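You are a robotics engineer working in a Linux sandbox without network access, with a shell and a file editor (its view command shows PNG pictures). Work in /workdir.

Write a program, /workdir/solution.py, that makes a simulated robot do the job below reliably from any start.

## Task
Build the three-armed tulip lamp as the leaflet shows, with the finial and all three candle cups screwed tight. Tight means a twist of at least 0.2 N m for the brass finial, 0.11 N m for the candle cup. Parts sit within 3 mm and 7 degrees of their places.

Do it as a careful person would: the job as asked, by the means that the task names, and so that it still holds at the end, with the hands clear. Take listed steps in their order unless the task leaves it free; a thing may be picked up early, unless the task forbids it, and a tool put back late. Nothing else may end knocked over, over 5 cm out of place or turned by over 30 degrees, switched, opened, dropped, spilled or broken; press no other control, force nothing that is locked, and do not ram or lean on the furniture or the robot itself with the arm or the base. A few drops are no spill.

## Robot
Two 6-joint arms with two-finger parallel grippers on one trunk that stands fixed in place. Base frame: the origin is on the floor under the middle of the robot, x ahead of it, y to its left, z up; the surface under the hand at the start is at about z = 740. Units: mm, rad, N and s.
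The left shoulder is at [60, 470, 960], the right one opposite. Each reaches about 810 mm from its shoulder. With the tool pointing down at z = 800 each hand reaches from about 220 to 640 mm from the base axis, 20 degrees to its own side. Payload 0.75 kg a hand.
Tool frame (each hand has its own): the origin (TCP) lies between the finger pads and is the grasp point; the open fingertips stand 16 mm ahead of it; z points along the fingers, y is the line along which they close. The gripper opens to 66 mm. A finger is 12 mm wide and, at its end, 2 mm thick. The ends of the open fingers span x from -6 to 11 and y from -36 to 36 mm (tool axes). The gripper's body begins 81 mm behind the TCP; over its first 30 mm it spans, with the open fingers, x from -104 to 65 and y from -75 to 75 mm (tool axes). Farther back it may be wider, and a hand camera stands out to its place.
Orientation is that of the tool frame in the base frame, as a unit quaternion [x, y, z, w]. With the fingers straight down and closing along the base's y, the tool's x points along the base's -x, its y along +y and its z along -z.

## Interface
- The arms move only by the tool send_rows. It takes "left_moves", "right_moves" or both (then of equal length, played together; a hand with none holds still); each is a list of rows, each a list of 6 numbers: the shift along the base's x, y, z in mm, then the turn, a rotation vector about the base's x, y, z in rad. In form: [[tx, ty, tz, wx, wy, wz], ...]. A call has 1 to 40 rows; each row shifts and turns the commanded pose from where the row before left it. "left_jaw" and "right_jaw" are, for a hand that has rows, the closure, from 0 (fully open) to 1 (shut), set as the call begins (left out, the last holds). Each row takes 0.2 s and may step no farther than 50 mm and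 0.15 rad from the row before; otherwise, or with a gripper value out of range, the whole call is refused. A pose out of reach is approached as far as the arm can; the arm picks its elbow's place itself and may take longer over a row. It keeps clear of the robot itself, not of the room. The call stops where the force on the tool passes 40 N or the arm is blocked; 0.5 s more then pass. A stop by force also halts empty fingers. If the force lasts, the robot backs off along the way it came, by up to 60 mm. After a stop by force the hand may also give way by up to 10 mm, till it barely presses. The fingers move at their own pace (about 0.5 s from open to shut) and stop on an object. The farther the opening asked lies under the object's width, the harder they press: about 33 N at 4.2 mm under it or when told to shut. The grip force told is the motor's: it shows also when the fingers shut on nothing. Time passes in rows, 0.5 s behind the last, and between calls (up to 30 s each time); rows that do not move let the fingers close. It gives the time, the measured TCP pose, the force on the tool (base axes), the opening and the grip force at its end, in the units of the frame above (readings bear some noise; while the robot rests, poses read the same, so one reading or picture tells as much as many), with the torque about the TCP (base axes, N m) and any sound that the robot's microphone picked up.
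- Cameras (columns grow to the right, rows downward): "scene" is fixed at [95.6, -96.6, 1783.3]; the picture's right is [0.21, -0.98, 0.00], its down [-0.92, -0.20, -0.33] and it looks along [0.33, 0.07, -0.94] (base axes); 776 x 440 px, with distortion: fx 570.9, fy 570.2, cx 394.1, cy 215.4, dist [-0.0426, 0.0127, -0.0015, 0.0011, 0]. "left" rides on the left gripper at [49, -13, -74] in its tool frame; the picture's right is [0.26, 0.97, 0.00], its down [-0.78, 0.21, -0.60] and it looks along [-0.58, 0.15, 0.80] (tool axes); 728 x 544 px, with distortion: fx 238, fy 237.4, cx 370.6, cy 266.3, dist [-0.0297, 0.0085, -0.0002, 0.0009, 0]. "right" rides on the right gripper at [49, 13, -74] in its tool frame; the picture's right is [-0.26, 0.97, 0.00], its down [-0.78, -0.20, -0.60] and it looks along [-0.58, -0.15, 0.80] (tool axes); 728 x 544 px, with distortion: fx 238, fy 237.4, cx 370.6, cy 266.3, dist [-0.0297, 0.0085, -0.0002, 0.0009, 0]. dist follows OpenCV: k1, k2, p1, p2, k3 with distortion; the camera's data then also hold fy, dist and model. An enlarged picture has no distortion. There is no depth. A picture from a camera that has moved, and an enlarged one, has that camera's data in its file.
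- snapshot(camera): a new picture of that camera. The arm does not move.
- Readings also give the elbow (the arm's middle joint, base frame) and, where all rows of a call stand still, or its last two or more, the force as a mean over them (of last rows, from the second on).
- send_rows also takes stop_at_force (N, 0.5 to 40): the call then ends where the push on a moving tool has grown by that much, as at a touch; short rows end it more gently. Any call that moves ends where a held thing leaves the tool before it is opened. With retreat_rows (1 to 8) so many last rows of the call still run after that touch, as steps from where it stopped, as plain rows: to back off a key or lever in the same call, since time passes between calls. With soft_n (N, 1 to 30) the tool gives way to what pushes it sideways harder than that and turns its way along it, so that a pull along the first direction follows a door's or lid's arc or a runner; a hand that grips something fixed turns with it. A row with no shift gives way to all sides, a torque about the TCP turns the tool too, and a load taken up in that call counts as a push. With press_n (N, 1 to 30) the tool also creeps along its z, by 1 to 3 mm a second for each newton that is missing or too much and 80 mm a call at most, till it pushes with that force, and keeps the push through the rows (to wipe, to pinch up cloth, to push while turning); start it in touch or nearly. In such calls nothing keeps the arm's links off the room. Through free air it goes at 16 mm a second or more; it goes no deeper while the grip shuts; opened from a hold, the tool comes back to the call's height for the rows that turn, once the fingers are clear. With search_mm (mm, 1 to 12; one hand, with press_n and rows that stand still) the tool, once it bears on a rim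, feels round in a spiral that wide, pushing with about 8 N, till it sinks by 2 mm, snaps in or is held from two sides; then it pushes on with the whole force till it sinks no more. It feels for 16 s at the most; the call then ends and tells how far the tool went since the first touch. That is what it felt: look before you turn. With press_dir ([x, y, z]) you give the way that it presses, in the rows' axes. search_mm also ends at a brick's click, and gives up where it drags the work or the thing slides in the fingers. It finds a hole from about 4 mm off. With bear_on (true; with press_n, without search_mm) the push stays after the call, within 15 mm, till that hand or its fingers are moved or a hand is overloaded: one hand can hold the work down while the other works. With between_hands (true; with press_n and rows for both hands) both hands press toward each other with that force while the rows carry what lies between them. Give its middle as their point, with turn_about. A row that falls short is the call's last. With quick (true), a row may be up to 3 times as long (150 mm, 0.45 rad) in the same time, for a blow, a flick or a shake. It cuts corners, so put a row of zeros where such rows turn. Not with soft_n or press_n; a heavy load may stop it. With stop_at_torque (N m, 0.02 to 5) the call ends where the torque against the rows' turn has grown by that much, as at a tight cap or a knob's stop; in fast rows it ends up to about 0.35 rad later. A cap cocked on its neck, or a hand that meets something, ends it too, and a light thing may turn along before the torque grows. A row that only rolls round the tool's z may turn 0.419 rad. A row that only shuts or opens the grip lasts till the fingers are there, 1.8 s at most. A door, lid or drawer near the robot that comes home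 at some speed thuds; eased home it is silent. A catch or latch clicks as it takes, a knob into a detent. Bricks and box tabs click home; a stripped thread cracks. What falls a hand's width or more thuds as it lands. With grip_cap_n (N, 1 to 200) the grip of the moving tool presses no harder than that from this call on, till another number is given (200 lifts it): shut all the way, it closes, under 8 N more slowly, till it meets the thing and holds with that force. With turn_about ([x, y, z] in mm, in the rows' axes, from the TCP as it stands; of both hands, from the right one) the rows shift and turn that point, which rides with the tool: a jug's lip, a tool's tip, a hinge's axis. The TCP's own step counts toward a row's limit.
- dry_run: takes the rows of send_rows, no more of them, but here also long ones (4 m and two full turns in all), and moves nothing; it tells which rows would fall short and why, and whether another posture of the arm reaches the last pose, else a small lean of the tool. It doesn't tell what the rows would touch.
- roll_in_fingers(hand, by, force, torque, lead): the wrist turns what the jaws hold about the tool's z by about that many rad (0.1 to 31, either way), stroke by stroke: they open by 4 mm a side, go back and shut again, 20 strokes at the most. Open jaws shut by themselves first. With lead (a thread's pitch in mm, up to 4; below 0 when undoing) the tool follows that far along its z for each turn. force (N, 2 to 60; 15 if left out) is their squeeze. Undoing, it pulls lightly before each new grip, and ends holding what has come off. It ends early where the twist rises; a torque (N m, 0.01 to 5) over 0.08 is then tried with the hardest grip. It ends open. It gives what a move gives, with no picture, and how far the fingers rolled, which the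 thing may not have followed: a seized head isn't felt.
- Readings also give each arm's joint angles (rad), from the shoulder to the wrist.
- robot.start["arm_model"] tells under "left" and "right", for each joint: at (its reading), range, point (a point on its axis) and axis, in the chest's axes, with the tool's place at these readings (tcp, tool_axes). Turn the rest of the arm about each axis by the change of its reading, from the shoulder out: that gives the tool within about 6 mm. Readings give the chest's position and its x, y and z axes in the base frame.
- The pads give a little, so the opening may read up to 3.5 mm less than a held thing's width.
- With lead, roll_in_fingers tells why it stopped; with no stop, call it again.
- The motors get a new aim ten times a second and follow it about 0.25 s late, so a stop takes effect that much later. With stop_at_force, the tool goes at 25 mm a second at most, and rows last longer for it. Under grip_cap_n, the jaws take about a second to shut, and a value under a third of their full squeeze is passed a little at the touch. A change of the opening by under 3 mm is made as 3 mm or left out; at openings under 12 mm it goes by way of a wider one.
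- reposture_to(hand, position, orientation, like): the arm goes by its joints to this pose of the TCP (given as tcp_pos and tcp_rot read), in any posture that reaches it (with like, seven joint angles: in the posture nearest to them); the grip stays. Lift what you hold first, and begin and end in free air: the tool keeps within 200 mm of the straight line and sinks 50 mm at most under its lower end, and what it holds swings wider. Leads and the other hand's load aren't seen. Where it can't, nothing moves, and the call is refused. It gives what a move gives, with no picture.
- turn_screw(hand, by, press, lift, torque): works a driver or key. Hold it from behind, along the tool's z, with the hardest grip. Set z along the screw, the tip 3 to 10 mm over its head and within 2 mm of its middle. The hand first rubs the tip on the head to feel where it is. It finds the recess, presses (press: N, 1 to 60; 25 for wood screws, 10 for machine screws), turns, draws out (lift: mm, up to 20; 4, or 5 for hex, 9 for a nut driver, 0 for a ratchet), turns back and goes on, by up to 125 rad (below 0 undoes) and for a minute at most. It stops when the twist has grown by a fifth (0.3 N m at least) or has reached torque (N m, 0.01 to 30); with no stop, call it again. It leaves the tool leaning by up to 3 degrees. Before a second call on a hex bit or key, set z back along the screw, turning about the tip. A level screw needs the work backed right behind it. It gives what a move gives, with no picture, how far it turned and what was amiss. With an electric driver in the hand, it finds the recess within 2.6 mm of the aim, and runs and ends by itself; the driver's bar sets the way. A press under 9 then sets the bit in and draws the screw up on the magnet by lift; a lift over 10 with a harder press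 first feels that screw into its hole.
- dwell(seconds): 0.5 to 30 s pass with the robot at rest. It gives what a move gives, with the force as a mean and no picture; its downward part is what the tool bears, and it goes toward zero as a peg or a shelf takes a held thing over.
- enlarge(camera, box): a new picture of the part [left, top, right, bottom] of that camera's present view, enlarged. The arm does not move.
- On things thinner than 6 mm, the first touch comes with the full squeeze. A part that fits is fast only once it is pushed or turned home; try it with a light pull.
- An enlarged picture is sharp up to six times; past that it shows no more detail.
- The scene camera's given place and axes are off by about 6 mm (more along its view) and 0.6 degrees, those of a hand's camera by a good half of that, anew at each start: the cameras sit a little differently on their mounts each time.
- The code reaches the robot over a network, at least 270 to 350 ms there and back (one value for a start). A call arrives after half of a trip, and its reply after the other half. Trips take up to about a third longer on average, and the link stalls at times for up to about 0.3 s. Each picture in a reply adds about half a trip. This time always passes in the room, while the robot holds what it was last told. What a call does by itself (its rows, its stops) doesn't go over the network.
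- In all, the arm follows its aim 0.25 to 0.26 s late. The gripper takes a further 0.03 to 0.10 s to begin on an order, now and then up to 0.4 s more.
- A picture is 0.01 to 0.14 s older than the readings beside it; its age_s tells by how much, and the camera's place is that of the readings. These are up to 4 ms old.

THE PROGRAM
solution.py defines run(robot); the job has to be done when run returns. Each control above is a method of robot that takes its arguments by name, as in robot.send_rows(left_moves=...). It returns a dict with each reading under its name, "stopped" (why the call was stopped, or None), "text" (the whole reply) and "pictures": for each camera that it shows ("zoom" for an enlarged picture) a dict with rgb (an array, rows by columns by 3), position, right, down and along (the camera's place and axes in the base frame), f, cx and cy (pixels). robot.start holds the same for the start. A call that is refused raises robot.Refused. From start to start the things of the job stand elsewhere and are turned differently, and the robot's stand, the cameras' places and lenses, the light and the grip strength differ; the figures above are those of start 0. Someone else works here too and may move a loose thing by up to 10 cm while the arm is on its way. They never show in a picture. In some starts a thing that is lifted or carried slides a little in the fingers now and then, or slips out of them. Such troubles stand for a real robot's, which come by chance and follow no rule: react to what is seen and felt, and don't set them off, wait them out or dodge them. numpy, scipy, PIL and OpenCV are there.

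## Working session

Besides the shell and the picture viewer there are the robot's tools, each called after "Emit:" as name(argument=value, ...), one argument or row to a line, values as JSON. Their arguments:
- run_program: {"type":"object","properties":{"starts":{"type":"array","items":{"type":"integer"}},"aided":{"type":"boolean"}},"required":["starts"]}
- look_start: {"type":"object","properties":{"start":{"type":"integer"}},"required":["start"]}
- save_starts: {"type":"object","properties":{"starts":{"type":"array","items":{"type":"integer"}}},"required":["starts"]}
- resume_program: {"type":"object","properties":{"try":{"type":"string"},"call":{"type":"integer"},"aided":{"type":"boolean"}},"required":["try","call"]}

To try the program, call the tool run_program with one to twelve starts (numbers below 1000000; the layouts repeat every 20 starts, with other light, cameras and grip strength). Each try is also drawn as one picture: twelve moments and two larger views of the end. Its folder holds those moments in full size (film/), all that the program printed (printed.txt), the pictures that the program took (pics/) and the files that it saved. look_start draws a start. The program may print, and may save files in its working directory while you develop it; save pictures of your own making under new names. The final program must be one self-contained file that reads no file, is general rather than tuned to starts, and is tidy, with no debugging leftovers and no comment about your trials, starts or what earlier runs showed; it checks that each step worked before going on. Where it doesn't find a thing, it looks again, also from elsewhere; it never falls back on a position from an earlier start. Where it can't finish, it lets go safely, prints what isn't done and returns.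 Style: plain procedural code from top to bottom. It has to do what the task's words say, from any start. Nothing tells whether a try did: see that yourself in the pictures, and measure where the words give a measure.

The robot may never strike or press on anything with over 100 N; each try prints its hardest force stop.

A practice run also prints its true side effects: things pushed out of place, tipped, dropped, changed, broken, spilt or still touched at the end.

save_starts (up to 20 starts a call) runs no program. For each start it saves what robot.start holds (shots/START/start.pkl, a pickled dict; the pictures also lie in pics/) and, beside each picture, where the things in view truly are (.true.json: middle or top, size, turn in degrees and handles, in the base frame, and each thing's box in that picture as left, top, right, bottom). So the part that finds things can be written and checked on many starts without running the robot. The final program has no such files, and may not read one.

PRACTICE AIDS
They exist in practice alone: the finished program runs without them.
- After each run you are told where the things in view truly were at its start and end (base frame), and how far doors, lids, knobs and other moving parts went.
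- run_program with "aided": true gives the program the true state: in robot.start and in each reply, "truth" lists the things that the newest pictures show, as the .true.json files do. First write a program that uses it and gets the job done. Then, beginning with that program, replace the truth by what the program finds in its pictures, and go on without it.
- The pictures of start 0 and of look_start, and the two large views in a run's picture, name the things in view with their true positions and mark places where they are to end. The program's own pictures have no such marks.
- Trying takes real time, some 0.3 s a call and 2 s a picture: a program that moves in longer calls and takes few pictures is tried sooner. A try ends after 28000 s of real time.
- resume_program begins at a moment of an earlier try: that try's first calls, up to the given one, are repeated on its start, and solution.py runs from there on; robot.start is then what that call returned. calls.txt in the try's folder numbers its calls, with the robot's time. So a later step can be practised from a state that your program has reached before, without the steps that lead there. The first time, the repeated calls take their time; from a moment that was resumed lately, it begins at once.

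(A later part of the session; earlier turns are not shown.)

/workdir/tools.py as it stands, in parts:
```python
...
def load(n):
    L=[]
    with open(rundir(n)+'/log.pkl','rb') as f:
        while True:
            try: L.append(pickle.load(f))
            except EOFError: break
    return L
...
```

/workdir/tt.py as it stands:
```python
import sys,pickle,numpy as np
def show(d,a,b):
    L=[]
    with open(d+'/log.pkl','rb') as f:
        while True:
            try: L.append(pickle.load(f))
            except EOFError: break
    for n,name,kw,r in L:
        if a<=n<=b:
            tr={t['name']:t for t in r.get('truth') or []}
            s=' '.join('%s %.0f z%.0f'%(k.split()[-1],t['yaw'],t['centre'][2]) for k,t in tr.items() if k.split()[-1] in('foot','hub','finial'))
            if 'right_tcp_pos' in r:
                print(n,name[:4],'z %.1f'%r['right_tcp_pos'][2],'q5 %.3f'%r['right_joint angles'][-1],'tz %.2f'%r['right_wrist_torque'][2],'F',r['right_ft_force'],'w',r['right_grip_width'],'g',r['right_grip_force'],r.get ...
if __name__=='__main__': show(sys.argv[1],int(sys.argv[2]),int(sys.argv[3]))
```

```bash
cd /workdir; for s in 50 51 52 53 54 55 56 57 58 59; do echo "== $s"; grep -E "TIGHTEN" runs/040_start$s/dev.txt | cut -c1-230; done
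```

```text
== 50
[627 1317s] TIGHTEN True (0.05 0.08 0.11 0.17 0.08 0.20 0.17 0.14 0.19 0.16 0.18 0.13 0.22 0.23 0.24 0.22 0.25 0.25 0.38 0.18 0.30 0.24 0.18 0.22 0.16 0.21 0.31 0.30 0.37) turned 0.804 w 19.8
[1015 2074s] TIGHTEN True (0.14 0.19 0.26) turned 0.062 w 26.7
[1135 2324s] TIGHTEN True (0.19 0.20 0.17 0.18 0.18 0.17 0.21 0.22) turned 0.168 w 26.7
[1251 2553s] TIGHTEN True (0.10 0.14 0.09 0.15 0.13 0.16 0.13 0.18 0.25) turned 0.235 w 26.4
== 51
[352 692s] TIGHTEN True (0.11 0.17 0.19 0.19 0.25 0.26 0.37 0.29 0.38) turned 0.220 w 22.4
[779 1523s] TIGHTEN True (0.10 0.09 0.10 0.12 0.13 0.16 0.18 0.18 0.17 0.19 0.22) turned 0.312 w 26.4
[903 1780s] TIGHTEN True (0.01 0.10 0.08 0.14 0.16 0.16 0.14 0.19 0.16 0.17 0.17 0.16 0.18 0.27) turned 0.402 w 26.2
[1016 2025s] TIGHTEN True (0.15 0.12 0.14 0.17 0.23) turned 0.121 w 26.8
== 52
[406 812s] TIGHTEN True (0.21 0.22 0.15 0.26 0.26 0.37 0.26 0.30 0.36 0.27 0.38 0.24 0.45) turned 0.274 w 21.8
[841 1650s] TIGHTEN True (0.14 0.06 0.13 0.14 0.16 0.14 0.20 0.14 0.14 0.17 0.14 0.16 0.21 0.19) turned 0.347 w 26.3
[945 1857s] TIGHTEN True (0.12 0.14 0.18 0.18 0.20 0.20) turned 0.146 w 26.3
[1065 2105s] TIGHTEN True (0.11 0.10 0.03 0.20 0.16 0.15 0.24) turned 0.169 w 27.0
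== 53
[417 819s] TIGHTEN True (0.04 0.12 0.12 0.17 0.20 0.19 0.16 0.19 0.24 0.14 0.23 0.14 0.14 0.16 0.19 0.27 0.24 0.28 0.23 0.24 0.22 0.28 0.19 0.25 0.31 0.29 0.21 0.27 0.41) turned 0.843 w 19.6
[809 1583s] TIGHTEN True (0.09 0.10 0.11 0.12 0.16 0.19 0.17 0.22 0.20) turned 0.227 w 26.3
[926 1832s] TIGHTEN True (0.12 0.10 0.10 0.12 0.14 0.16 0.21 0.19) turned 0.190 w 26.3
[1049 2080s] TIGHTEN True (0.04 0.06 0.10 0.12 0.11 0.15 0.16 0.18 0.14 0.18 0.22) turned 0.309 w 26.3
== 54
[390 804s] TIGHTEN True (0.10 0.08 0.10 0.12 0.16 0.15 0.17 0.14 0.17 0.19 0.17 0.19 0.22 0.18 0.09 0.21 0.30 0.27 0.24 0.29 0.27 0.30 0.30 0.36 0.32) turned 0.698 w 20.3
[859 1744s] TIGHTEN True (0.12 0.14 0.19 0.21) turned 0.094 w 26.5
[978 1996s] TIGHTEN True (0.04 0.06 0.08 0.10 0.12 0.12 0.19 0.15 0.17 0.15 0.21 0.15 0.22 0.21) turned 0.350 w 26.1
[1087 2219s] TIGHTEN True (0.02 -0.04 0.07 0.12 0.13 0.13 0.16 0.12 0.16 0.18 0.24) turned 0.316 w 26.1
== 55
[417 850s] TIGHTEN True (0.11 0.17 0.14 0.20 0.22 0.28 0.33 0.33 0.37) turned 0.245 w 22.4
[844 1738s] TIGHTEN True (0.12 0.07 0.15 0.15 0.18 0.17 0.13 0.19 0.22) turned 0.235 w 26.7
[969 1997s] TIGHTEN True (0.03 0.00 0.08 0.11 0.12 0.11 0.16 0.13 0.19 0.14 0.20 0.16 0.21 0.17 0.24) turned 0.389 w 26.1
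[1082 2227s] TIGHTEN True (0.07 0.07 0.05 -0.07 0.04 0.14 0.13 0.13 0.21 0.16 0.21 0.13 0.21 0.22) turned 0.333 w 26.3
== 56
[362 718s] TIGHTEN True (0.07 0.13 0.13 0.12 0.15 0.09 0.09 0.08 0.13 0.10 0.23 0.12 0.29 0.27 0.19 0.29 0.23 0.15 0.19 0.21 0.18 0.19 0.12 0.20 0.23 0.24 0.11 0.28 0.32 0.31) turned 0.876 w 19.6
[754 1484s] TIGHTEN True (-0.01 0.12 0.13 0.10 0.13 0.10 0.13 0.16 0.19 0.21) turned 0.270 w 26.4
[913 1831s] TIGHTEN True (0.10 0.11 0.14 0.17 0.18 0.17 0.21 0.19) turned 0.189 w 26.2
[1028 2061s] TIGHTEN True (0.01 -0.02 0.08 -0.02 0.06 0.09 0.11 0.16 0.08 0.18 0.20 0.20) turned 0.314 w 26.2
== 57
[450 882s] TIGHTEN True (0.13 0.16 0.21 0.26 0.08 0.23 0.14 0.18 0.28 0.34 0.12 0.22 0.26 0.33 0.33) turned 0.396 w 21.1
[879 1735s] TIGHTEN True (0.13 0.15 0.18 0.15 0.19 0.22) turned 0.153 w 26.6
[995 1982s] TIGHTEN True (0.09 0.10 0.10 0.18 0.18 0.21) turned 0.160 w 26.8
[1108 2219s] TIGHTEN True (0.21 0.11 0.13 0.25 0.23) turned 0.082 w 26.4
== 58
[362 792s] TIGHTEN True (0.09 0.09 0.11 0.18 0.24 0.19 0.26 0.24 0.30 0.16 0.23 0.26 0.16 0.22 0.22 0.30 0.36) turned 0.490 w 20.6
== 59
[336 692s] TIGHTEN True (0.10 0.08 0.17 0.30 0.25 0.32 0.28 0.34 0.29 0.36 0.36) turned 0.247 w 22.4
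[737 1488s] TIGHTEN True (0.03 -0.03 0.03 0.08 0.15 0.16 0.16 0.16 0.19 0.18 0.20 0.18 0.21 0.20) turned 0.345 w 26.4
[890 1814s] TIGHTEN True (0.13 0.17 0.16 0.21 0.19) turned 0.115 w 26.8
[1061 2164s] TIGHTEN True (0.04 0.06 0.02 0.05 0.19 0.15 0.17 0.16 0.15 0.35) turned 0.274 w 26.8
```

```bash
cd /workdir && grep -n "BUILT arm" runs/040_start58/dev.txt | tail -1; awk '/BUILT arm/{n++} n>=3' runs/040_start58/dev.txt | grep -v "review" | cut -c1-190 | head -120
```

```text
748:[566 1202s] BUILT arm 2 True True (0.12 0.23 0.04)(1 0 1)
[533 1126s] BUILT arm 2 True True (0.09 0.33 0.02)(3 0 4)
[535 1126s]    dry every row  
[535 1126s] GRIP left pan (432 77 746) lean 0 cost 1.7 tool lean 20 cpu 1.8
[538 1144s]   move l 50 free (431.9 76.8 792.0) miss (0.63 0.41 -0.01)(-1 0 -1) F (-2 -1 5)
[540 1144s]    fit#370 540 pan reach_for z3.4 sh0.82 n424 su0.9 (0.42 -0.05 -0.39)(3 3 1)
[542 1147s]    dry every row  
[543 1149s]   move l 3 free (432.0 76.7 784.0) miss (-0.28 0.74 -2.00)(3 2 3) F (-5 4 5)
[544 1151s]   move l 3 free (432.0 76.7 776.0) miss (0.45 -0.08 0.46)(3 -1 3) F (1 -3 6)
[545 1153s]   move l 3 free (432.0 76.7 770.0) miss (0.78 -0.12 0.53)(-1 -4 4) F (-8 8 6)
[546 1155s]   move l 2 free (432.0 76.7 765.0) miss (-0.75 0.83 -0.84)(2 5 2) F (-4 6 5)
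[547 1157s]   move l 2 free (432.0 76.7 760.0) miss (0.19 -0.66 1.04)(-2 -2 -5) F (-0 0 5)
[549 1162s] TROUBLE the fingers have not closed on the pan
[552 1168s]   move l 11 touch (431.4 77.5 819.0) miss (0.92 -0.46 1.41)(1 -5 3) F (0 -1 -8)
[555 1169s]    fit#374 555 pan confirm z1.0 sh0.35 n261 su1.5 (-6.45 -2.45 6.66)(225 -77 13)
[555 1169s]    fit#375 555 pan confirm z1.0 sh0.70 n304 su0.4 (-2.31 2.53 -3.08)(3 2 0)
[555 1169s]    fit#376 555 pan confirm z1.0 sh0.37 n303 su1.9 (-14.59 -5.58 11.20)(60 -80 3)
[555 1169s]    fit#377 555 pan confirm z1.0 sh0.89 n425 su0.2 (3.47 -0.76 -0.96)(1 1 0)
[556 1169s]    fit#378 556 pan confirm z2.1 sh0.23 n268 su1.3 (-3.35 0.23 6.84)(129 -18 21)
[556 1169s]    fit#379 556 pan confirm z2.1 sh0.24 n271 su0.8 (-3.94 -0.14 6.97)(113 -23 7)
[556 1169s]    fit#380 556 pan confirm z2.1 sh0.64 n303 su1.4 (-2.47 3.15 -3.42)(-1 1 0)
[556 1169s]    fit#381 556 pan confirm z2.1 sh0.64 n304 su0.5 (-2.47 3.17 -3.45)(-1 1 0)
[556 1169s]    fit#382 556 pan confirm z2.1 sh0.24 n271 su1.4 (-3.42 -1.74 3.98)(1 -29 0)
[556 1169s]    fit#383 556 pan confirm z2.1 sh0.25 n283 su1.2 (-5.57 -3.52 3.62)(5 -155 -0)
[556 1169s]    fit#384 556 pan confirm z2.1 sh0.84 n425 su0.5 (3.64 -0.17 -0.67)(2 2 0)
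[556 1169s]    fit#385 556 pan confirm z2.1 sh0.84 n426 su0.2 (3.64 -0.16 -0.66)(3 2 0)
[556 1169s] FOUND pan (384 -9 746) lean 0 axis (0.00 -0.00 1.00)
[557 1182s]   move l 19 free (274.0 -39.4 949.9) miss (-1.27 -0.82 0.29)(0 -3 -2) F (-6 17 -3)
[558 1182s]    fit#386 558 foot find_lamp z1.0 sh0.66 n184 su1.0 (0.90 -0.97 -1.28)(0 -5 0)
[558 1182s]    fit#387 558 foot find_lamp z1.0 sh0.70 n184 su0.7 (1.63 -1.42 -1.58)(2 -3 -0)
[558 1182s]    fit#388 558 hub find_lamp z1.0 sh0.58 n281 su1.0 (-0.37 -0.44 -0.05)(-3 -2 2)
[558 1182s]    fit#389 558 hub find_lamp z1.0 sh0.59 n279 su1.0 (-0.36 -0.44 -0.05)(-3 -2 2)
[559 1182s]    dry every row  
[560 1188s]   move l 16 free (254.1 -95.4 923.0) miss (1.53 0.23 -2.25)(3 5 3) F (2 -3 6)
[561 1188s]    fit#390 561 hub <genexpr> z2.2 sh0.55 n185 su1.3 (-0.53 -0.45 0.32)(-6 5 5)
[561 1188s]    fit#391 561 hub <genexpr> z2.2 sh0.55 n185 su1.0 (-0.54 -0.47 0.33)(-6 5 5)
[561 1188s]    fit#392 561 arm look_at_lamp z2.2 sh0.82 n315 su0.5 (-0.01 0.21 -0.44)(-0 1 -0)
[561 1188s]    fit#393 561 arm look_at_lamp z2.2 sh0.83 n315 su0.2 (-0.02 0.20 -0.42)(-0 1 -0)
[561 1188s] BUILT arm 0 True True (0.35 0.15 0.09)(-6 6 1)
[562 1195s]   move l 17 free (332.5 -29.0 967.9) miss (-0.47 -1.17 1.88)(-6 2 -3) F (11 -22 3)
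[563 1195s]    fit#394 563 hub <genexpr> z2.9 sh0.47 n227 su1.3 (0.00 0.88 0.09)(-4 1 0)
[563 1195s]    fit#395 563 hub <genexpr> z2.9 sh0.48 n224 su0.6 (0.04 0.88 0.00)(-4 1 -0)
[563 1195s]    fit#396 563 arm look_at_lamp z2.9 sh0.75 n318 su1.1 (-0.03 0.05 0.23)(-5 0 9)
[563 1195s]    fit#397 563 arm look_at_lamp z2.9 sh0.76 n315 su0.4 (-0.03 0.04 0.24)(-5 -0 10)
[563 1195s] BUILT arm 1 True True (0.20 0.02 -0.01)(4 5 0)
[564 1195s]    dry every row  
[565 1202s]   move l 19 free (235.7 5.6 922.9) miss (0.52 1.85 -0.38)(6 -1 1) F (1 -2 7)
[566 1202s]    fit#398 566 hub <genexpr> z2.3 sh0.75 n289 su0.6 (-0.32 -0.07 -0.06)(-3 2 3)
[566 1202s]    fit#399 566 hub <genexpr> z2.3 sh0.75 n290 su0.5 (-0.32 -0.07 -0.07)(-3 2 3)
[566 1202s]    fit#400 566 arm look_at_lamp z2.3 sh0.46 n259 su0.8 (0.32 -0.24 0.45)(-4 -0 3)
[566 1202s]    fit#401 566 arm look_at_lamp z2.3 sh0.46 n258 su0.4 (0.32 -0.25 0.47)(-4 -0 3)
[566 1202s] BUILT arm 2 True True (0.12 0.23 0.04)(1 0 1)
[567 1202s]    dry every row  
[567 1202s] GRIP left pan (383 -9 746) lean 0 cost 3.5 tool lean 40 cpu 1.1
[569 1213s]   move l 29 free (386.6 -6.1 792.0) miss (-0.47 -1.90 -0.19)(-5 3 1) F (-13 14 5)
[571 1213s]    fit#404 571 pan reach_for z3.1 sh0.85 n421 su0.8 (0.06 -0.19 0.03)(1 -2 -0)
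[573 1215s]    dry every row  
[574 1218s]   move l 5 free (386.7 -6.4 783.9) miss (0.38 0.29 0.22)(-0 1 -0) F (-16 16 5)
[575 1220s]   move l 3 free (386.7 -6.4 775.2) miss (-0.09 0.79 0.35)(-0 2 5) F (-16 16 5)
[576 1222s]   move l 2 free (386.7 -6.4 769.2) miss (-1.47 -0.52 0.49)(4 3 1) F (-7 6 5)
[577 1224s]   move l 2 free (386.7 -6.4 764.2) miss (0.05 0.98 -0.23)(2 2 4) F (-17 17 5)
[578 1226s]   move l 2 free (386.7 -6.4 759.2) miss (-0.29 0.69 -0.15)(2 5 5) F (-6 6 5)
[581 1229s]    fit#405 581 pan check_grip z2.8 sh0.78 n407 su2.9 (-0.26 -0.44 1.48)(2 1 1)
[581 1229s]    fit#406 581 pan check_grip z2.8 sh0.78 n407 su0.8 (-0.26 -0.44 1.48)(2 1 -1)
[582 1232s]   move l 3 touch (390.2 -9.9 773.6) miss (0.70 -0.09 3.25)(-1 1 2) F (14 -14 -9)
[583 1233s]   move l 4 touch (390.2 -9.9 783.6) miss (-0.57 0.21 2.46)(0 2 -0) F (17 -17 -9)
[584 1235s]   move l 4 touch (390.2 -9.9 795.6) miss (-0.78 0.67 1.46)(3 2 -3) F (19 -19 -8)
[585 1235s]    fit#407 585 pan check_grip z2.8 sh0.85 n406 su0.4 (-0.07 -0.10 0.02)(1 0 0)
[585 1235s]    fit#408 585 pan check_grip z2.8 sh0.85 n407 su0.1 (-0.07 -0.10 0.02)(1 0 -0)
[586 1235s]    dry every row  
[586 1235s] TROUBLE the left hand finds no clear way to [ 239. -126.  925.]
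[588 1242s]   move l 6 touch (390.9 -10.2 825.2) miss (-1.00 0.65 1.09)(2 2 0) F (8 -8 -8)
[588 1242s] TROUBLE the left hand finds no clear way to [381.  95. 804.]
[589 1248s] TROUBLE the left hand finds no clear way to [381.  95. 804.]
[590 1254s] TROUBLE the left hand finds no clear way to [381.  95. 804.]
[591 1259s] TROUBLE the left hand finds no clear way to [381.  95. 804.]
[593 1269s]   move l 16 touch (392.9 -12.5 921.9) miss (-1.97 -0.15 -0.17)(2 2 1) F (24 -22 -1)
[595 1284s]   move l 59 free (380.8 94.9 804.3) miss (-0.31 -0.19 1.03)(-6 2 -6) F (-3 3 5)
[596 1284s]    fit#409 596 pan check_grip z2.8 sh0.08 n393 su2.6 (-0.17 0.17 0.26)(9 17 4)
[596 1284s]    fit#410 596 pan check_grip z2.8 sh0.23 n411 su5.4 (-1.68 -4.35 4.95)(-231 112 23)
[597 1284s]    fit#411 597 pan check_grip z2.4 sh0.09 n390 su2.6 (-0.15 0.25 0.33)(12 14 4)
[597 1284s]    fit#412 597 pan check_grip z2.4 sh0.23 n408 su2.4 (-1.62 -4.32 5.03)(-241 109 46)
[598 1288s]   move l 3 free (380.8 94.9 794.3) miss (-0.01 1.69 -1.64)(9 1 -1) F (0 -1 5)
[599 1291s]   move l 3 free (380.8 94.9 789.3) miss (-0.15 0.88 -1.42)(6 -0 -0) F (-2 1 5)
[600 1293s]   move l 3 free (380.8 94.9 784.3) miss (-0.04 1.05 -0.17)(3 -0 3) F (-4 5 4)
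[601 1295s]   move l 4 free (380.8 94.9 801.3) miss (0.18 0.54 2.86)(-1 -4 4) F (6 -10 -9)
[602 1297s]   move l 2 free (380.8 94.9 794.3) miss (0.61 -0.76 2.07)(-8 -0 0) F (-2 4 4)
[603 1299s]   move l 2 free (380.8 94.9 789.3) miss (-0.03 -0.53 -1.21)(-5 5 -1) F (-3 3 6)
[604 1301s]   move l 3 free (380.8 94.9 784.3) miss (-0.43 -0.12 -1.30)(4 2 -5) F (-4 5 5)
[605 1303s]   move l 3 touch (380.8 94.9 780.1) miss (-0.93 -0.31 -1.73)(3 4 -6) F (-6 9 9)
[606 1306s]   move l 3 touch (380.8 94.9 774.6) miss (-2.08 2.03 -6.00)(8 8 0) F (-5 5 10)
[606 1306s] TROUBLE the pan does not come to rest
[608 1310s]   move l 8 touch (383.0 92.8 825.7) miss (0.17 -1.20 0.74)(-3 -1 -2) F (0 0 -9)
[609 1313s]   move l 6 free (380.8 94.9 804.3) miss (-0.50 -1.01 -0.80)(-1 3 -5) F (2 -2 5)
[610 1313s]    fit#413 610 pan check_grip z2.8 sh0.06 n390 su1.6 (-0.05 -0.20 0.07)(10 3 2)
[610 1313s]    fit#414 610 pan check_grip z2.8 sh0.18 n415 su3.8 (-0.48 -1.02 7.50)(-182 108 13)
[611 1313s]    fit#415 611 pan check_grip z2.4 sh0.06 n391 su2.0 (-0.17 -0.37 0.04)(12 6 3)
[611 1313s]    fit#416 611 pan check_grip z2.4 sh0.22 n413 su2.6 (-1.58 -4.46 6.05)(-249 105 50)
[612 1317s]   move l 2 free (380.8 94.9 800.3) miss (0.31 0.07 1.10)(3 -2 -1) F (-5 7 4)
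[613 1319s]   move l 3 free (380.8 94.9 794.3) miss (0.32 -0.23 -0.75)(3 -4 -3) F (-3 6 4)
[614 1321s]   move l 3 free (380.8 94.9 789.3) miss (0.31 -0.42 0.24)(-1 -3 -1) F (-4 7 5)
[615 1324s]   move l 3 free (380.8 94.9 784.3) miss (0.02 0.01 0.57)(0 -3 -1) F (-4 6 5)
[616 1326s]   move l 3 touch (380.8 94.9 778.3) miss (-0.39 0.55 -2.32)(2 1 0) F (-5 10 9)
[617 1328s]   move l 3 touch (380.8 94.9 772.8) miss (-2.01 2.01 -7.27)(8 15 3) F (-6 8 12)
[617 1328s] TROUBLE the pan does not come to rest
[619 1332s]   move l 8 touch (382.9 92.7 825.0) miss (-0.28 -0.33 1.39)(-5 -2 -3) F (-1 -1 -9)
[620 1335s]   move l 6 free (380.8 94.9 804.3) miss (-0.86 -0.81 -0.73)(2 4 -5) F (0 -2 5)
[621 1335s]    fit#417 621 pan check_grip z2.8 sh0.05 n393 su1.4 (0.26 0.25 0.44)(7 -3 1)
[621 1335s]    fit#418 621 pan check_grip z2.8 sh0.17 n416 su4.0 (-0.41 -0.99 7.92)(-190 105 15)
[622 1335s]    fit#419 622 pan check_grip z2.4 sh0.05 n391 su1.8 (0.06 -0.06 0.35)(11 -0 2)
[622 1335s]    fit#420 622 pan check_grip z2.4 sh0.22 n410 su2.5 (-1.34 -2.20 3.99)(-384 212 60)
[623 1339s]   move l 2 free (380.8 94.9 800.3) miss (-0.82 -1.21 1.00)(-2 3 -3) F (-5 9 6)
[624 1342s]   move l 2 free (380.8 94.9 794.3) miss (0.25 0.24 -0.58)(2 -1 -0) F (-5 8 5)
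[625 1344s]   move l 3 free (380.8 94.9 789.3) miss (0.32 0.76 0.41)(2 -2 0) F (-5 9 6)
[626 1346s]   move l 2 free (380.8 94.9 784.3) miss (0.40 -0.03 0.34)(1 -3 -3) F (-0 -1 4)
[627 1348s]   move l 3 touch (380.8 94.9 778.5) miss (0.08 0.62 -1.62)(2 1 2) F (-3 6 6)
[628 1350s]   move l 3 touch (380.8 94.9 773.0) miss (-1.78 2.06 -7.09)(5 11 6) F (-6 9 12)
[628 1350s] TROUBLE the pan does not come to rest
[630 1354s]   move l 8 touch (382.6 92.7 825.0) miss (0.19 -0.54 0.33)(1 2 1) F (0 1 -7)
[631 1358s]   move l 6 free (380.8 94.9 804.3) miss (0.44 -1.28 -0.01)(-8 0 1) F (-2 4 6)
[632 1358s]    fit#421 632 pan check_grip z2.8 sh0.05 n390 su1.8 (0.10 -0.06 0.33)(10 -0 2)
```

```bash
cd /workdir && python3 tt.py runs/040_start56 328 362 | cut -c1-100; python3 tt.py runs/040_start50 594 627 | cut -c1-100; for s in 50 51 52 53 54 55 56 57 58 59; do n=$(grep TIGHTEN runs/040_start$s/dev.txt | head -1 | sed 's/\[\([0-9]*\).*/\1/'); echo $s $(python3 tt.py runs/040_start$s $((n-2)) $((n-2))); done
```

```text
328 send z 885.8 q5 -1.000 tz 0.01 F [-1.3, -3.3, -3.0] w 36.1 g 0.1   
329 send z 886.1 q5 -1.000 tz -0.01 F [0.1, -0.6, -0.2] w 21.6 g 33.0   
330 send z 883.1 q5 -1.002 tz 0.01 F [0.8, 3.4, 14.0] w 20.9 g 32.7   
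331 send z 882.9 q5 -0.977 tz 0.11 F [-0.2, -1.5, 12.3] w 20.9 g 33.5   
332 send z 882.8 q5 -0.948 tz 0.17 F [1.3, 0.2, 11.7] w 20.9 g 33.4   
333 send z 882.7 q5 -0.918 tz 0.17 F [1.0, -0.3, 12.3] w 20.9 g 33.0   
334 send z 882.5 q5 -0.892 tz 0.16 F [-0.5, -0.9, 11.6] w 20.9 g 33.3   
335 send z 882.4 q5 -0.859 tz 0.19 F [0.6, -2.0, 11.1] w 20.9 g 33.0   
336 send z 882.1 q5 -0.826 tz 0.13 F [-0.9, -0.7, 10.4] w 20.7 g 32.9   
337 send z 881.9 q5 -0.803 tz 0.13 F [2.1, 1.9, 11.3] w 20.7 g 32.9   
338 send z 881.6 q5 -0.768 tz 0.12 F [1.1, 2.2, 11.8] w 20.7 g 32.7   
339 send z 881.4 q5 -0.737 tz 0.17 F [1.4, 1.1, 11.2] w 20.7 g 32.7   
340 send z 881.1 q5 -0.705 tz 0.14 F [3.5, 6.3, 11.3] w 20.5 g 33.0   
341 send z 881.0 q5 -0.689 tz 0.26 F [-3.0, -6.2, 5.0] w 20.5 g 33.2   
342 send z 880.6 q5 -0.646 tz 0.16 F [3.2, 5.3, 11.0] w 20.5 g 32.7   
343 send z 880.5 q5 -0.625 tz 0.32 F [-2.8, -4.9, 5.7] w 20.2 g 32.9   
344 send z 880.4 q5 -0.600 tz 0.30 F [-3.0, -6.5, 4.9] w 20.2 g 33.2   
345 send z 880.2 q5 -0.564 tz 0.23 F [3.9, 6.5, 11.7] w 20.2 g 32.7   
346 send z 880.2 q5 -0.543 tz 0.32 F [-1.8, -5.8, 5.7] w 20.2 g 32.6   
347 send z 879.9 q5 -0.508 tz 0.26 F [-1.3, -6.0, 5.9] w 20.2 g 32.9   
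348 send z 879.6 q5 -0.469 tz 0.19 F [2.6, 4.6, 8.6] w 20.2 g 32.8   
349 send z 879.5 q5 -0.445 tz 0.23 F [4.0, 5.5, 9.4] w 20.0 g 33.1   
350 send z 879.4 q5 -0.415 tz 0.25 F [0.8, 0.7, 7.3] w 20.0 g 32.9   
351 send z 879.3 q5 -0.380 tz 0.22 F [-0.8, -0.8, 7.9] w 20.0 g 33.3   
352 send z 879.2 q5 -0.351 tz 0.23 F [3.3, 4.6, 8.1] w 20.0 g 33.1   
353 send z 879.0 q5 -0.321 tz 0.15 F [3.1, 4.0, 8.3] w 20.0 g 32.9   
354 send z 878.9 q5 -0.293 tz 0.23 F [-0.8, -1.9, 5.9] w 20.0 g 32.5   
355 send z 878.8 q5 -0.267 tz 0.27 F [3.8, 5.2, 8.5] w 20.0 g 32.6   
356 send z 878.7 q5 -0.234 tz 0.27 F [2.5, 2.5, 7.8] w 20.0 g 32.7   
357 send z 878.4 q5 -0.201 tz 0.14 F [-1.4, -4.8, 3.6] w 19.8 g 33.1   
358 send z 878.1 q5 -0.178 tz 0.32 F [1.4, 1.1, 8.7] w 19.8 g 32.5   
359 send z 878.0 q5 -0.145 tz 0.35 F [-2.1, -5.8, 5.8] w 19.6 g 33.3   
360 send z 877.9 q5 -0.122 tz 0.34 F [-2.5, -6.5, 4.3] w 19.6 g 33.3   
361 send z 877.9 q5 -0.122 tz -0.08 F [-1.1, -0.9, 6.5] w 19.6 g 32.4   
362 send z 877.9 q5 -0.124 tz -0.05 F [0.2, -0.6, 0.7] w 19.6 g 33.0   
594 send z 890.9 q5 -0.998 tz -0.01 F [-1.5, -4.7, -2.6] w 36.0 g 0.0   
595 send z 891.0 q5 -0.998 tz 0.00 F [-2.7, -4.1, 0.5] w 22.2 g 33.3   
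596 send z 889.0 q5 -0.998 tz 0.05 F [-0.5, -1.0, 17.7] w 21.6 g 32.0   
597 send z 888.8 q5 -0.984 tz 0.08 F [-1.1, -2.7, 16.8] w 21.6 g 33.5   
598 send z 888.6 q5 -0.958 tz 0.11 F [-1.4, -2.2, 16.4] w 21.3 g 32.7   
599 send z 888.1 q5 -0.922 tz 0.14 F [1.4, 1.9, 16.6] w 21.3 g 32.7   
600 send z 887.5 q5 -0.899 tz 0.19 F [2.0, 4.7, 17.5] w 21.0 g 33.2   
601 send z 887.1 q5 -0.866 tz 0.11 F [1.5, 3.4, 15.6] w 21.0 g 32.8   
602 send z 887.0 q5 -0.840 tz 0.24 F [-3.7, -8.2, 8.9] w 21.0 g 32.8   
603 send z 886.5 q5 -0.808 tz 0.21 F [-0.3, -3.3, 10.0] w 21.0 g 33.3   
604 send z 886.2 q5 -0.780 tz 0.18 F [-4.8, -8.2, 8.4] w 20.7 g 32.9   
605 send z 885.9 q5 -0.749 tz 0.23 F [-4.7, -10.0, 7.4] w 20.7 g 32.8   
606 send z 885.8 q5 -0.717 tz 0.19 F [1.3, 3.2, 12.7] w 20.7 g 33.0   
607 send z 885.5 q5 -0.695 tz 0.21 F [1.8, 3.7, 12.8] w 20.7 g 32.9   
608 send z 885.3 q5 -0.660 tz 0.16 F [2.7, 3.6, 12.9] w 20.4 g 32.5   
609 send z 885.2 q5 -0.637 tz 0.26 F [-4.5, -8.8, 7.6] w 20.4 g 32.7   
610 send z 885.1 q5 -0.600 tz 0.26 F [1.7, 1.7, 10.0] w 20.4 g 32.9   
611 send z 884.9 q5 -0.572 tz 0.27 F [0.5, 1.7, 10.1] w 20.4 g 33.2   
612 send z 884.6 q5 -0.545 tz 0.25 F [1.8, 2.4, 12.0] w 20.4 g 32.6   
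613 send z 884.6 q5 -0.522 tz 0.28 F [0.2, 1.4, 8.9] w 20.4 g 32.9   
614 send z 884.6 q5 -0.485 tz 0.28 F [-0.1, 0.6, 11.5] w 20.4 g 33.0   
615 send z 884.5 q5 -0.466 tz 0.41 F [-3.5, -6.6, 7.0] w 20.4 g 32.9   
616 send z 884.4 q5 -0.449 tz 0.21 F [0.6, 2.6, 11.5] w 20.4 g 32.8   
617 send z 884.3 q5 -0.422 tz 0.33 F [0.8, 2.4, 10.2] w 20.4 g 33.3   
618 send z 884.1 q5 -0.394 tz 0.26 F [2.1, 4.8, 11.6] w 20.4 g 32.8   
619 send z 884.0 q5 -0.360 tz 0.21 F [0.9, 1.6, 8.7] w 20.4 g 32.9   
620 send z 883.8 q5 -0.328 tz 0.25 F [1.4, 2.3, 9.6] w 20.1 g 33.1   
621 send z 883.7 q5 -0.304 tz 0.20 F [-2.4, -5.2, 6.9] w 20.1 g 33.2   
622 send z 883.5 q5 -0.269 tz 0.24 F [0.6, 1.0, 9.7] w 20.1 g 32.6   
623 send z 883.3 q5 -0.248 tz 0.33 F [2.1, 6.1, 11.4] w 20.1 g 33.4   
624 send z 883.3 q5 -0.218 tz 0.34 F [0.7, 1.0, 9.0] w 20.1 g 33.3   
625 send z 883.2 q5 -0.197 tz 0.39 F [1.9, 6.1, 13.0] w 19.8 g 33.1   
626 send z 883.2 q5 -0.194 tz -0.02 F [-0.1, 1.0, 8.9] w 19.8 g 33.2   
627 send z 883.3 q5 -0.194 tz -0.04 F [3.3, 6.6, 3.2] w 19.8 g 33.0   
50 625 send z 883.2 q5 -0.197 tz 0.39 F [1.9, 6.1, 13.0] w 19.8 g 33.1
51 350 send z 886.6 q5 -0.775 tz 0.41 F [3.3, 2.3, 18.1] w 22.4 g 26.8
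52 404 send z 888.6 q5 -0.728 tz 0.50 F [0.6, -0.5, 16.3] w 21.8 g 30.2
53 415 send z 875.8 q5 -0.157 tz 0.45 F [-2.1, -6.4, 4.7] w 19.6 g 33.2
54 388 send z 880.4 q5 -0.293 tz 0.35 F [-1.9, -1.6, 8.8] w 20.3 g 32.9
55 415 send z 887.7 q5 -0.759 tz 0.41 F [-5.4, -14.1, 14.1] w 22.4 g 32.8
56 360 send z 877.9 q5 -0.122 tz 0.34 F [-2.5, -6.5, 4.3] w 19.6 g 33.3
57 448 send z 884.7 q5 -0.620 tz 0.37 F [-2.8, -4.6, 10.2] w 21.1 g 21.5
58 360 send z 883.1 q5 -0.511 tz 0.40 F [-0.8, -1.7, 9.6] w 20.6 g 33.1
59 334 send z 886.1 q5 -0.749 tz 0.40 F [-2.5, -6.4, 15.1] w 22.4 g 24.1
```

```bash
cd /workdir && ls runs/037_start43 runs/038_start43 | head -30; grep -E "TIGHTEN|EXP|DEEP" runs/03[78]_start43/dev.txt | cut -c1-260; ls -t src/x*.py src/exp*.py | head -3; cat src/$(ls -t src | grep -E '^(x|exp)' | head -1); cat mkres.py; cat t_drag.py | head -40
```

```text
runs/037_start43:
calls.txt
film
film.png
printed.txt
solution.py

runs/038_start43:
calls.txt
film
film.png
printed.txt
solution.py
src/x9.py
src/x8.py
src/x7.py

UNTIL='arm'

_open_places = open_places
def open_places(world):
    places = _open_places(world)
    return places if not places or places[0][0] != UNTIL else []
# usage: mkres.py RUN START TAG [extra.py]  -> builds solution.py with the state embedded; prints the call number
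import sys,glob,pickle,base64,os
from tools import rundir
d=rundir((int(sys.argv[1]),int(sys.argv[2])))
f=sorted(glob.glob(d+'/state_*%s*.pkl'%sys.argv[3]))[-1]
n=int(os.path.basename(f).split('_')[1])
open('src/resume_state.py','w').write('\n_TAG = %r'%os.path.basename(f)[:-4]+'\n_RESUME = %r\n'%base64.b64encode(pickle.dumps((n,pickle.load(open(f,'rb'))))).decode()+(open('src/'+sys.argv[4]).read() if len(sys.argv)>4 else ''))
os.system('./build.sh resume_state.py')
print(f,n); os.system('grep -n "" %s/calls.txt | sed -n "%d,%dp" | cut -c1-120'%(d,n-1,n+2))
from t_arm import *
import rp,time
def perm(h,T):
    print('   ',h['side'][0],T[:3,3].round(),T[:3,2].round(2), 'wrist',carry(T,(0,0,-130)).round()); perm.n+=1; return False
rp.permitted=perm
rp.park=lambda w,h:None
for run,tag,kind in (((30,39),'recover2','finial'),((30,34),'recover2','arm')):
    w=state(run,tag); t=things_of(w,'loose',kind)[0]; t0=time.time(); perm.n=0
    print(middle_of(t).round(), built(w,'foot')['pose'][:2,3].round(), len(list(any_grips(t))))
    r=drag(w,t); print(perm.n,time.time()-t0)grep: runs/03[78]_start43/dev.txt: No such file or directory
```

```bash
cd /workdir && for d in runs/036_start4? runs/040_start5?; do n=$(grep TIGHTEN $d/dev.txt | head -1 | sed 's/\[\([0-9]*\).*/\1/'); python3 - $d $n <<'EOF'
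import sys,pickle,numpy as np
d,n=sys.argv[1],int(sys.argv[2]);L=[]
with open(d+'/log.pkl','rb') as f:
    while True:
        try: x=pickle.load(f)
        except EOFError: break
        L.append(x)
        if x[0]>=n: break
i=max(k for k,x in enumerate(L) if x[2].get('right_jaw')==1.0)
R=[x[3] for x in L[i:-2]]
print(d[5:],'g %.0f'%R[1]['right_grip_force'],'w',R[0]['right_grip_width'],R[1]['right_grip_width'],R[-1]['right_grip_width'],'dz %.1f %.1f'%(R[1]['right_tcp_pos'][2]-R[0]['right_tcp_pos'][2],R[-1]['right_tcp_pos'][2]-R[0]['right_tcp_pos'][2]),'Fz %.0f'%R[1]['right_ft_force'][2],' '.join('%.0f'%(100*r['right_wrist_torque'][2]) for r in R[2:]))
EOF
done; cat runs/038_start43/printed.txt | cut -c1-250; cat runs/037_start43/printed.txt | cut -c1-250; diff <(cut -c1-200 runs/038_start43/solution.py | tail -40) /dev/null | grep -v _RESUME | cut -c1-200 | tail -32
```

```text
036_start40 g 33 w 23.7 23.7 23.7 dz -0.2 -0.3 Fz 22 16 16 16 16 22 22 25 28 38
036_start41 g 33 w 23.7 23.7 23.7 dz -0.2 -1.2 Fz 19 11 16 12 12 13 17 10 18 32 17 34 24 40
036_start42 g 23 w 23.6 23.6 23.9 dz -0.5 -1.2 Fz 21 16 16 20 26 21 29 23 34 22 30 36
036_start43 g 20 w 23.9 23.9 23.9 dz -2.1 -5.9 Fz 19 22 20 21 26 23 30 32 21 14 29 24 28 27 25 21 28 22 23 24 26 28 22 25 15 23 20 18 22 21 24
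036_start44 g 33 w 23.4 23.4 23.4 dz -0.2 -0.4 Fz 18 26 19 26 29 36
036_start45 g 33 w 23.5 23.5 23.5 dz -0.2 -0.5 Fz 22 19 16 17 25 27 24 27 33 24 31 36
036_start46 g 33 w 23.7 23.7 23.7 dz 0.0 -0.2 Fz 19 18 20 17 24 36 34
036_start47 g 33 w 23.7 23.7 23.7 dz -0.1 -0.3 Fz 21 16 14 14 20 31 22 29 29 35
036_start48 g 26 w 23.8 23.8 23.8 dz 0.2 -4.1 Fz 19 7 6 12 21 10 21 18 23 25 25 31 30 25 26 23 25 12 13 13 8 24 28 32 14 29 9 20 23 20 11
036_start49 g 26 w 23.8 23.8 23.8 dz -0.6 -2.3 Fz 21 21 20 26 26 31 25 26 24 28 28 25 27 29 28 29 34 21 35 38
040_start50 g 32 w 22.2 21.6 19.8 dz -2.0 -7.8 Fz 18 8 11 14 19 11 24 21 18 23 19 21 16 26 26 27 25 28 28 41 21 33 26 21 25 20 24 33 34 39
040_start51 g 27 w 22.4 22.4 22.4 dz -0.1 -0.3 Fz 19 14 20 22 22 28 29 40 32 41
040_start52 g 30 w 22.2 22.2 21.8 dz -0.5 -0.8 Fz 20 23 27 20 29 31 41 29 35 38 32 40 26 50
040_start53 g 33 w 21.8 21.8 19.6 dz -0.7 -8.4 Fz 17 7 15 14 20 22 22 20 21 26 16 28 17 17 20 23 29 28 30 26 26 27 30 24 28 35 31 23 32 45
040_start54 g 33 w 21.8 21.4 20.3 dz -1.7 -6.3 Fz 17 14 12 14 16 20 19 21 18 21 23 21 22 26 21 13 25 33 31 28 33 31 34 33 39 35
040_start55 g 32 w 22.5 22.5 22.4 dz -0.3 -0.5 Fz 22 13 21 16 24 26 32 37 37 41
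040_start56 g 33 w 21.6 20.9 19.6 dz -3.0 -8.2 Fz 14 11 17 17 16 19 13 13 12 17 14 26 16 32 30 23 32 26 19 23 25 22 23 15 23 27 27 14 32 35 34
040_start57 g 22 w 22.6 22.4 21.1 dz -0.1 -4.7 Fz 18 19 21 27 29 13 25 16 22 32 37 16 27 29 36 37
040_start58 g 34 w 21.2 21.1 20.6 dz -1.4 -4.1 Fz 18 14 14 16 23 28 21 28 28 33 21 26 31 20 25 26 34 40
040_start59 g 24 w 22.8 22.8 22.4 dz -0.6 -0.9 Fz 22 11 9 18 34 26 36 30 39 33 38 40
start q6 -0.14 w 23.9 g 20 z 890.5 [102.0, -79.0, -88.0] 
grip q6 -1.02 w 23.9 g 20 z 898.7 [102.0, -79.0, -88.0] 
   mean 0.187  10 11 14 12 15 15 21 17 21 26 22 19 22 17 16 17 16 24 q6 -0.39 w 23.9 g 20 z 895.8 [99.0, -81.0, -88.0] 
grip q6 -1.02 w 23.9 g 19 z 892.9 [99.0, -81.0, -88.0] 
   mean 0.200  16 10 13 16 19 13 16 20 19 21 19 17 15 17 5 38 36 28 q6 -0.41 w 22.3 g 20 z 887.5 [96.0, -83.0, -89.0] 
grip q6 -1.01 w 23.9 g 20 z 889.4 [96.0, -83.0, -89.0] 
   mean 0.413  15 17 37 48 48 44 40 38 33 37 30 37 40 53 41 51 42 38 q6 -0.39 w 22.0 g 19 z 885.8 [91.0, -86.0, -89.0] 
grip q6 -1.01 w 22.6 g 20 z 887.1 [91.0, -86.0, -89.0] 
   mean 0.378  30 29 30 37 46 36 50 41 46 31 31 34 27 31 37 38 42 40 q6 -0.40 w 22.0 g 20 z 885.2 [87.0, -89.0, -90.0] 
grip q6 -1.01 w 21.1 g 20 z 882.7 [87.0, -89.0, -90.0] 
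   mean 0.188  22 26 14 12 17 16 16 11 19 17 14 13 19 17 28 25 25 33 q6 -0.39 w 19.8 g 20 z 877.1 [87.0, -89.0, -90.0] 
start q6 -0.14 tq -0.03 w 23.9 g 20 z 890.5 [('nial', 102.0), (' hub', -79.0), ('foot', -88.0)] 
slow q6 0.36 tq 0.15 w 23.9 g 20 z 891.4 [('nial', 101.0), (' hub', -79.0), ('foot', -88.0)] 
back q6 0.36 tq -0.09 w 23.9 g 20 z 891.4 [('nial', 101.0), (' hub', -79.0), ('foot', -88.0)] 
mid q6 0.94 tq 0.24 w 23.9 g 20 z 892.7 [('nial', 101.0), (' hub', -79.0), ('foot', -88.0)] 
back q6 0.94 tq -0.06 w 23.9 g 21 z 892.8 [('nial', 101.0), (' hub', -80.0), ('foot', -88.0)] 
fast q6 1.72 tq 0.25 w 23.9 g 20 z 894.6 [('nial', 100.0), (' hub', -80.0), ('foot', -88.0)] 
back q6 1.72 tq 0.01 w 23.9 g 20 z 894.6 [('nial', 100.0), (' hub', -80.0), ('foot', -88.0)] 
rewind q6 -1.53 tq -0.02 w 35.6 g 0 z 889.6 [('nial', 100.0), (' hub', -80.0), ('foot', -88.0)] 
fast q6 0.06 tq 0.41 w 22.0 g 20 z 884.9 [('nial', 98.0), (' hub', -82.0), ('foot', -90.0)] 
back q6 0.07 tq 0.09 w 22.0 g 20 z 884.9 [('nial', 98.0), (' hub', -82.0), ('foot', -90.0)] 
builtin q6 1.57 tq -0.01 w 34.4 g 0 z 883.1 [('nial', 65.0), (' hub', -114.0), ('foot', -122.0)] 
{'left_mean force': [0.05, 0.2, -0.11], 'right_mean force': [7.37, 13.87, -1.87], 'fingers rolled': 1.501}
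end q6 1.57 tq -0.00 w 34.4 g 0 z 883.3 [('nial', 65.0), (' hub', -114.0), ('foot', -122.0)] 
1,26d0
< import numpy as np
< from scipy.spatial.transform import Rotation as Rot
< def run(robot):
<     def tq(r): return -np.array(r['right_wrist_torque']) @ Rot.from_quat(r['right_tcp_rot']).as_matrix()[:, 2]
<     def show(tag, r):
<         t = {x['name']: x for x in r.get('truth', [])}
<         print(tag, 'q6 %.2f w %.1f g %.0f z %.1f' % (r['right_joint angles'][6], r['right_grip_width'], r['right_grip_force'], r['right_tcp_pos'][2]),
<               [t[k]['yaw'] for k in ('brass finial', 'lamp hub', 'lamp foot') if k in t], (r['stopped'] or '')[:60])
<     Z = [[0] * 6]
<     r = robot.send_rows(right_moves=Z); show('start', r)
<     z = Rot.from_quat(r['right_tcp_rot']).as_matrix()[:, 2]
<     def roll(step, n, rest=2): return robot.send_rows(right_moves=[[0, 0, 0] + list((z * step).round(4))] * n + Z * rest)
<     for height in (899, 894, 890, 887, 884):
<         robot.send_rows(right_moves=Z, right_jaw=0.45)
<         robot.send_rows(right_moves=[[0, 0, 8, 0, 0, 0]] * 3 + Z)
<         r = roll((-1 - r['right_joint angles'][6]) / 4, 4)
<         for _ in range(4):
<             d = height - r['right_tcp_pos'][2]
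<             if d < -0.7: r = robot.send_rows(right_moves=[[0, 0, round(0.85 * d / 3, 1), 0, 0, 0]] * 3 + Z * 3)
<         r = robot.send_rows(right_moves=Z, right_jaw=1, grip_cap_n=200); show('grip', r)
<         robot.send_rows(right_moves=[[0, 0, -3, 0, 0, 0]] * 2 + Z)
<         felt = []
<         for _ in range(18):
<             r = roll(0.035, 1); felt.append(tq(r))
<         r = roll(-0.025, 1)
<         show('   mean %.3f  ' % np.mean(felt[3:]) + ' '.join('%.0f' % (100 * f) for f in felt), r)
```

```bash
cd /workdir && cat t_arm.py | head -30; head -c 600 rp.py; ls -la rp.py; cat ed.py; ls runs/040_start58 | grep state; ls runs/040_start59 | grep state | tr '\n' ' '
```

```text
from rp import *
def state(run,tag):
    f=sorted(glob.glob(rundir(run)+'/state_*%s*.pkl'%tag))[-1]
    w=pickle.load(open(f,'rb')); w.setdefault('leaflet',[]); return w
def tilt_of(way): 
    R=way['pose'][:3,:3]; return int(round(np.degrees(np.arctan2(-R[1,2],-R[2,2])))), int(np.sign(R[0,1]))
ways=[w for w in PARTS['arm']['grips'] if w['cost']>=25 and abs(w['pose'][0,1])>0.9 and abs(tilt_of(w)[0])<=65]
if __name__=='__main__':
  for run in [(26,3),(26,19),(26,18)]:
    w=state(run,'done_finial'); print(run)
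    arms=sorted(things_of(w,'loose','arm'),key=lambda t:-t['pose'][0,3])
    for k in (0,2):
      a=arms[k]; a['state']='rack'
      pts=obstacles(w)
      for side in ('left','right'):
        h=w['hands'][side]
        for flip in (0,np.pi):
            g=a['pose']@upright(0,0,0,flip)
            ok=[(tilt_of(y),round(c,1)) for y in ways if np.isfinite(c:=awkwardness(h,g@y['pose'],45,gripper_hulls(y['width'],opening(y)),pts))]
            if ok: print('  rack',g[:2,3].round(),side,round(flip),' '.join('%d/%d:%.0f'%(*t,c) for t,c in ok))
      a['state']='loose'
    pts=obstacles(w)
    for b in range(3):
      for side in ('left','right'):
        h=w['hands'][side]; g=seat_of(w,'arm',b)
        ok=[(tilt_of(y),round(c,1)) for y in ways if np.isfinite(c:=awkwardness(h,g@y['pose'],45,gripper_hulls(y['width'],opening(y)),pts))]
        print('  seat',round(np.degrees(yaw_of(g))),side,' '.join('%d/%d:%.0f'%(*t,c) for t,c in ok))
# offline replay of fits
from tools import *
from dev import loadpic
import sys,functools
exec(''.join(open('/workdir/src/'+n+'.py').read() for n in ('a_geom','b_shapes','c_fit','d_parts','e_arm','f_see','g_plan','h_job')))
@functools.lru_cache(None)
def fits(run):
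    L={}
    with open(rundir(run)+'/fits.pkl','rb') as f:
        while True:
            try: e=pickle.load(f);e['run']=run;L[e['no']]=e
            except EOFError: break
    return L
@functools.lru_cache(None)
def names(run): return sorted([os.path.basename(f)[:-4] for f in pics(run) if not os.path.basename(f).startswith('000_')-rw-r--r-- 1 agent agent 2207 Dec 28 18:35 rp.py
import re
def sub(fn,a,b):
    s=open('/workdir/src/'+fn).read(); assert s.count(a)==1,(fn,a,s.count(a)); open('/workdir/src/'+fn,'w').write(s.replace(a,b))
def func(fn,name,text):
    """replace top-level function `name` by text"""
    s=open('/workdir/src/'+fn).read()
    m=re.search(r'^def '+name+r'\(.*?(?=\n\n\n|\n*\Z)',s,re.S|re.M); assert m,(fn,name)
    new=s[:m.start()]+text.strip('\n')+s[m.end():]
    open('/workdir/src/'+fn,'w').write(new.replace('\n\n\n\n\n\n','\n\n\n'))
state_0082_survey.pkl
state_0109_done_foot.pkl
state_0131_lifted_bead.pkl
state_0157_in_bead0.pkl
state_0163_done_bead0.pkl
state_0184_lifted_hub.pkl
state_0206_in_hub0.pkl
state_0213_done_hub0.pkl
state_0236_lifted_finial.pkl
state_0250_in_finial0.pkl
state_0370_done_finial0.pkl
state_0398_lifted_arm.pkl
state_0422_in_arm0.pkl
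state_0429_done_arm0.pkl
state_0450_lifted_arm.pkl
state_0469_in_arm1.pkl
state_0475_done_arm1.pkl
state_0496_lifted_arm.pkl
state_0527_in_arm2.pkl
state_0534_done_arm2.pkl
state_0549_recover1.pkl
state_0585_lifted_pan.pkl
state_0586_recover2.pkl
state_0588_recover3.pkl
state_0589_recover4.pkl
state_0590_recover5.pkl
state_0591_recover6.pkl
state_0053_survey.pkl state_0080_done_foot.pkl state_0101_lifted_bead.pkl state_0130_in_bead0.pkl state_0137_done_bead0.pkl state_0159_lifted_hub.pkl state_0180_in_hub0.pkl state_0186_done_hub0.pkl state_0211_lifted_finial.pkl state_0226_in_finial0.pkl state_0346_done_finial0.pkl state_0373_lifted_arm.pkl state_0390_in_arm2.pkl state_0397_done_arm2.pkl state_0422_lifted_arm.pkl state_0437_in_arm0.pkl state_0443_done_arm0.pkl state_0464_lifted_arm.pkl state_0481_in_arm1.pkl state_0488_done_arm1.pkl state_0508_lifted_pan.pkl state_0523_in_pan2.pkl state_0530_done_pan2.pkl state_0550_lifted_pan.pkl state_0564_in_pan0.pkl state_0570_done_pan0.pkl state_0589_lifted_pan.pkl state_0608_in_pan1.pkl state_0615_done_pan1.pkl state_0637_lifted_cup.pkl state_0656_in_cup0.pkl state_0745_done_cup0.pkl state_0765_recover1.pkl state_0805_lifted_cup.pkl state_0820_in_cup1.pkl state_0900_done_cup1.pkl state_0940_lifted_cup.pkl state_0978_lifted_cup.pkl state_0997_in_cup2.pkl state_1071_done_cup2.pkl state_1099_lifted_candle.pkl state_1121_in_candle2.pkl state_1128_done_candle2.pkl state_1149_lifted_candle.pkl state_1165_in_candle0.pkl state_1171_done_candle0.pkl state_1192_lifted_candle.pkl state_1214_in_candle1.pkl state_1221_done_candle1.pkl state_1242_lifted_shade.pkl state_1270_in_shade0.pkl state_1276_done_shade0.pkl state_1302_lifted_shade.pkl state_1330_in_shade1.pkl state_1337_done_shade1.pkl state_1362_lifted_shade.pkl state_1390_in_shade2.pkl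 state_1408_done_shade2.pkl 
```

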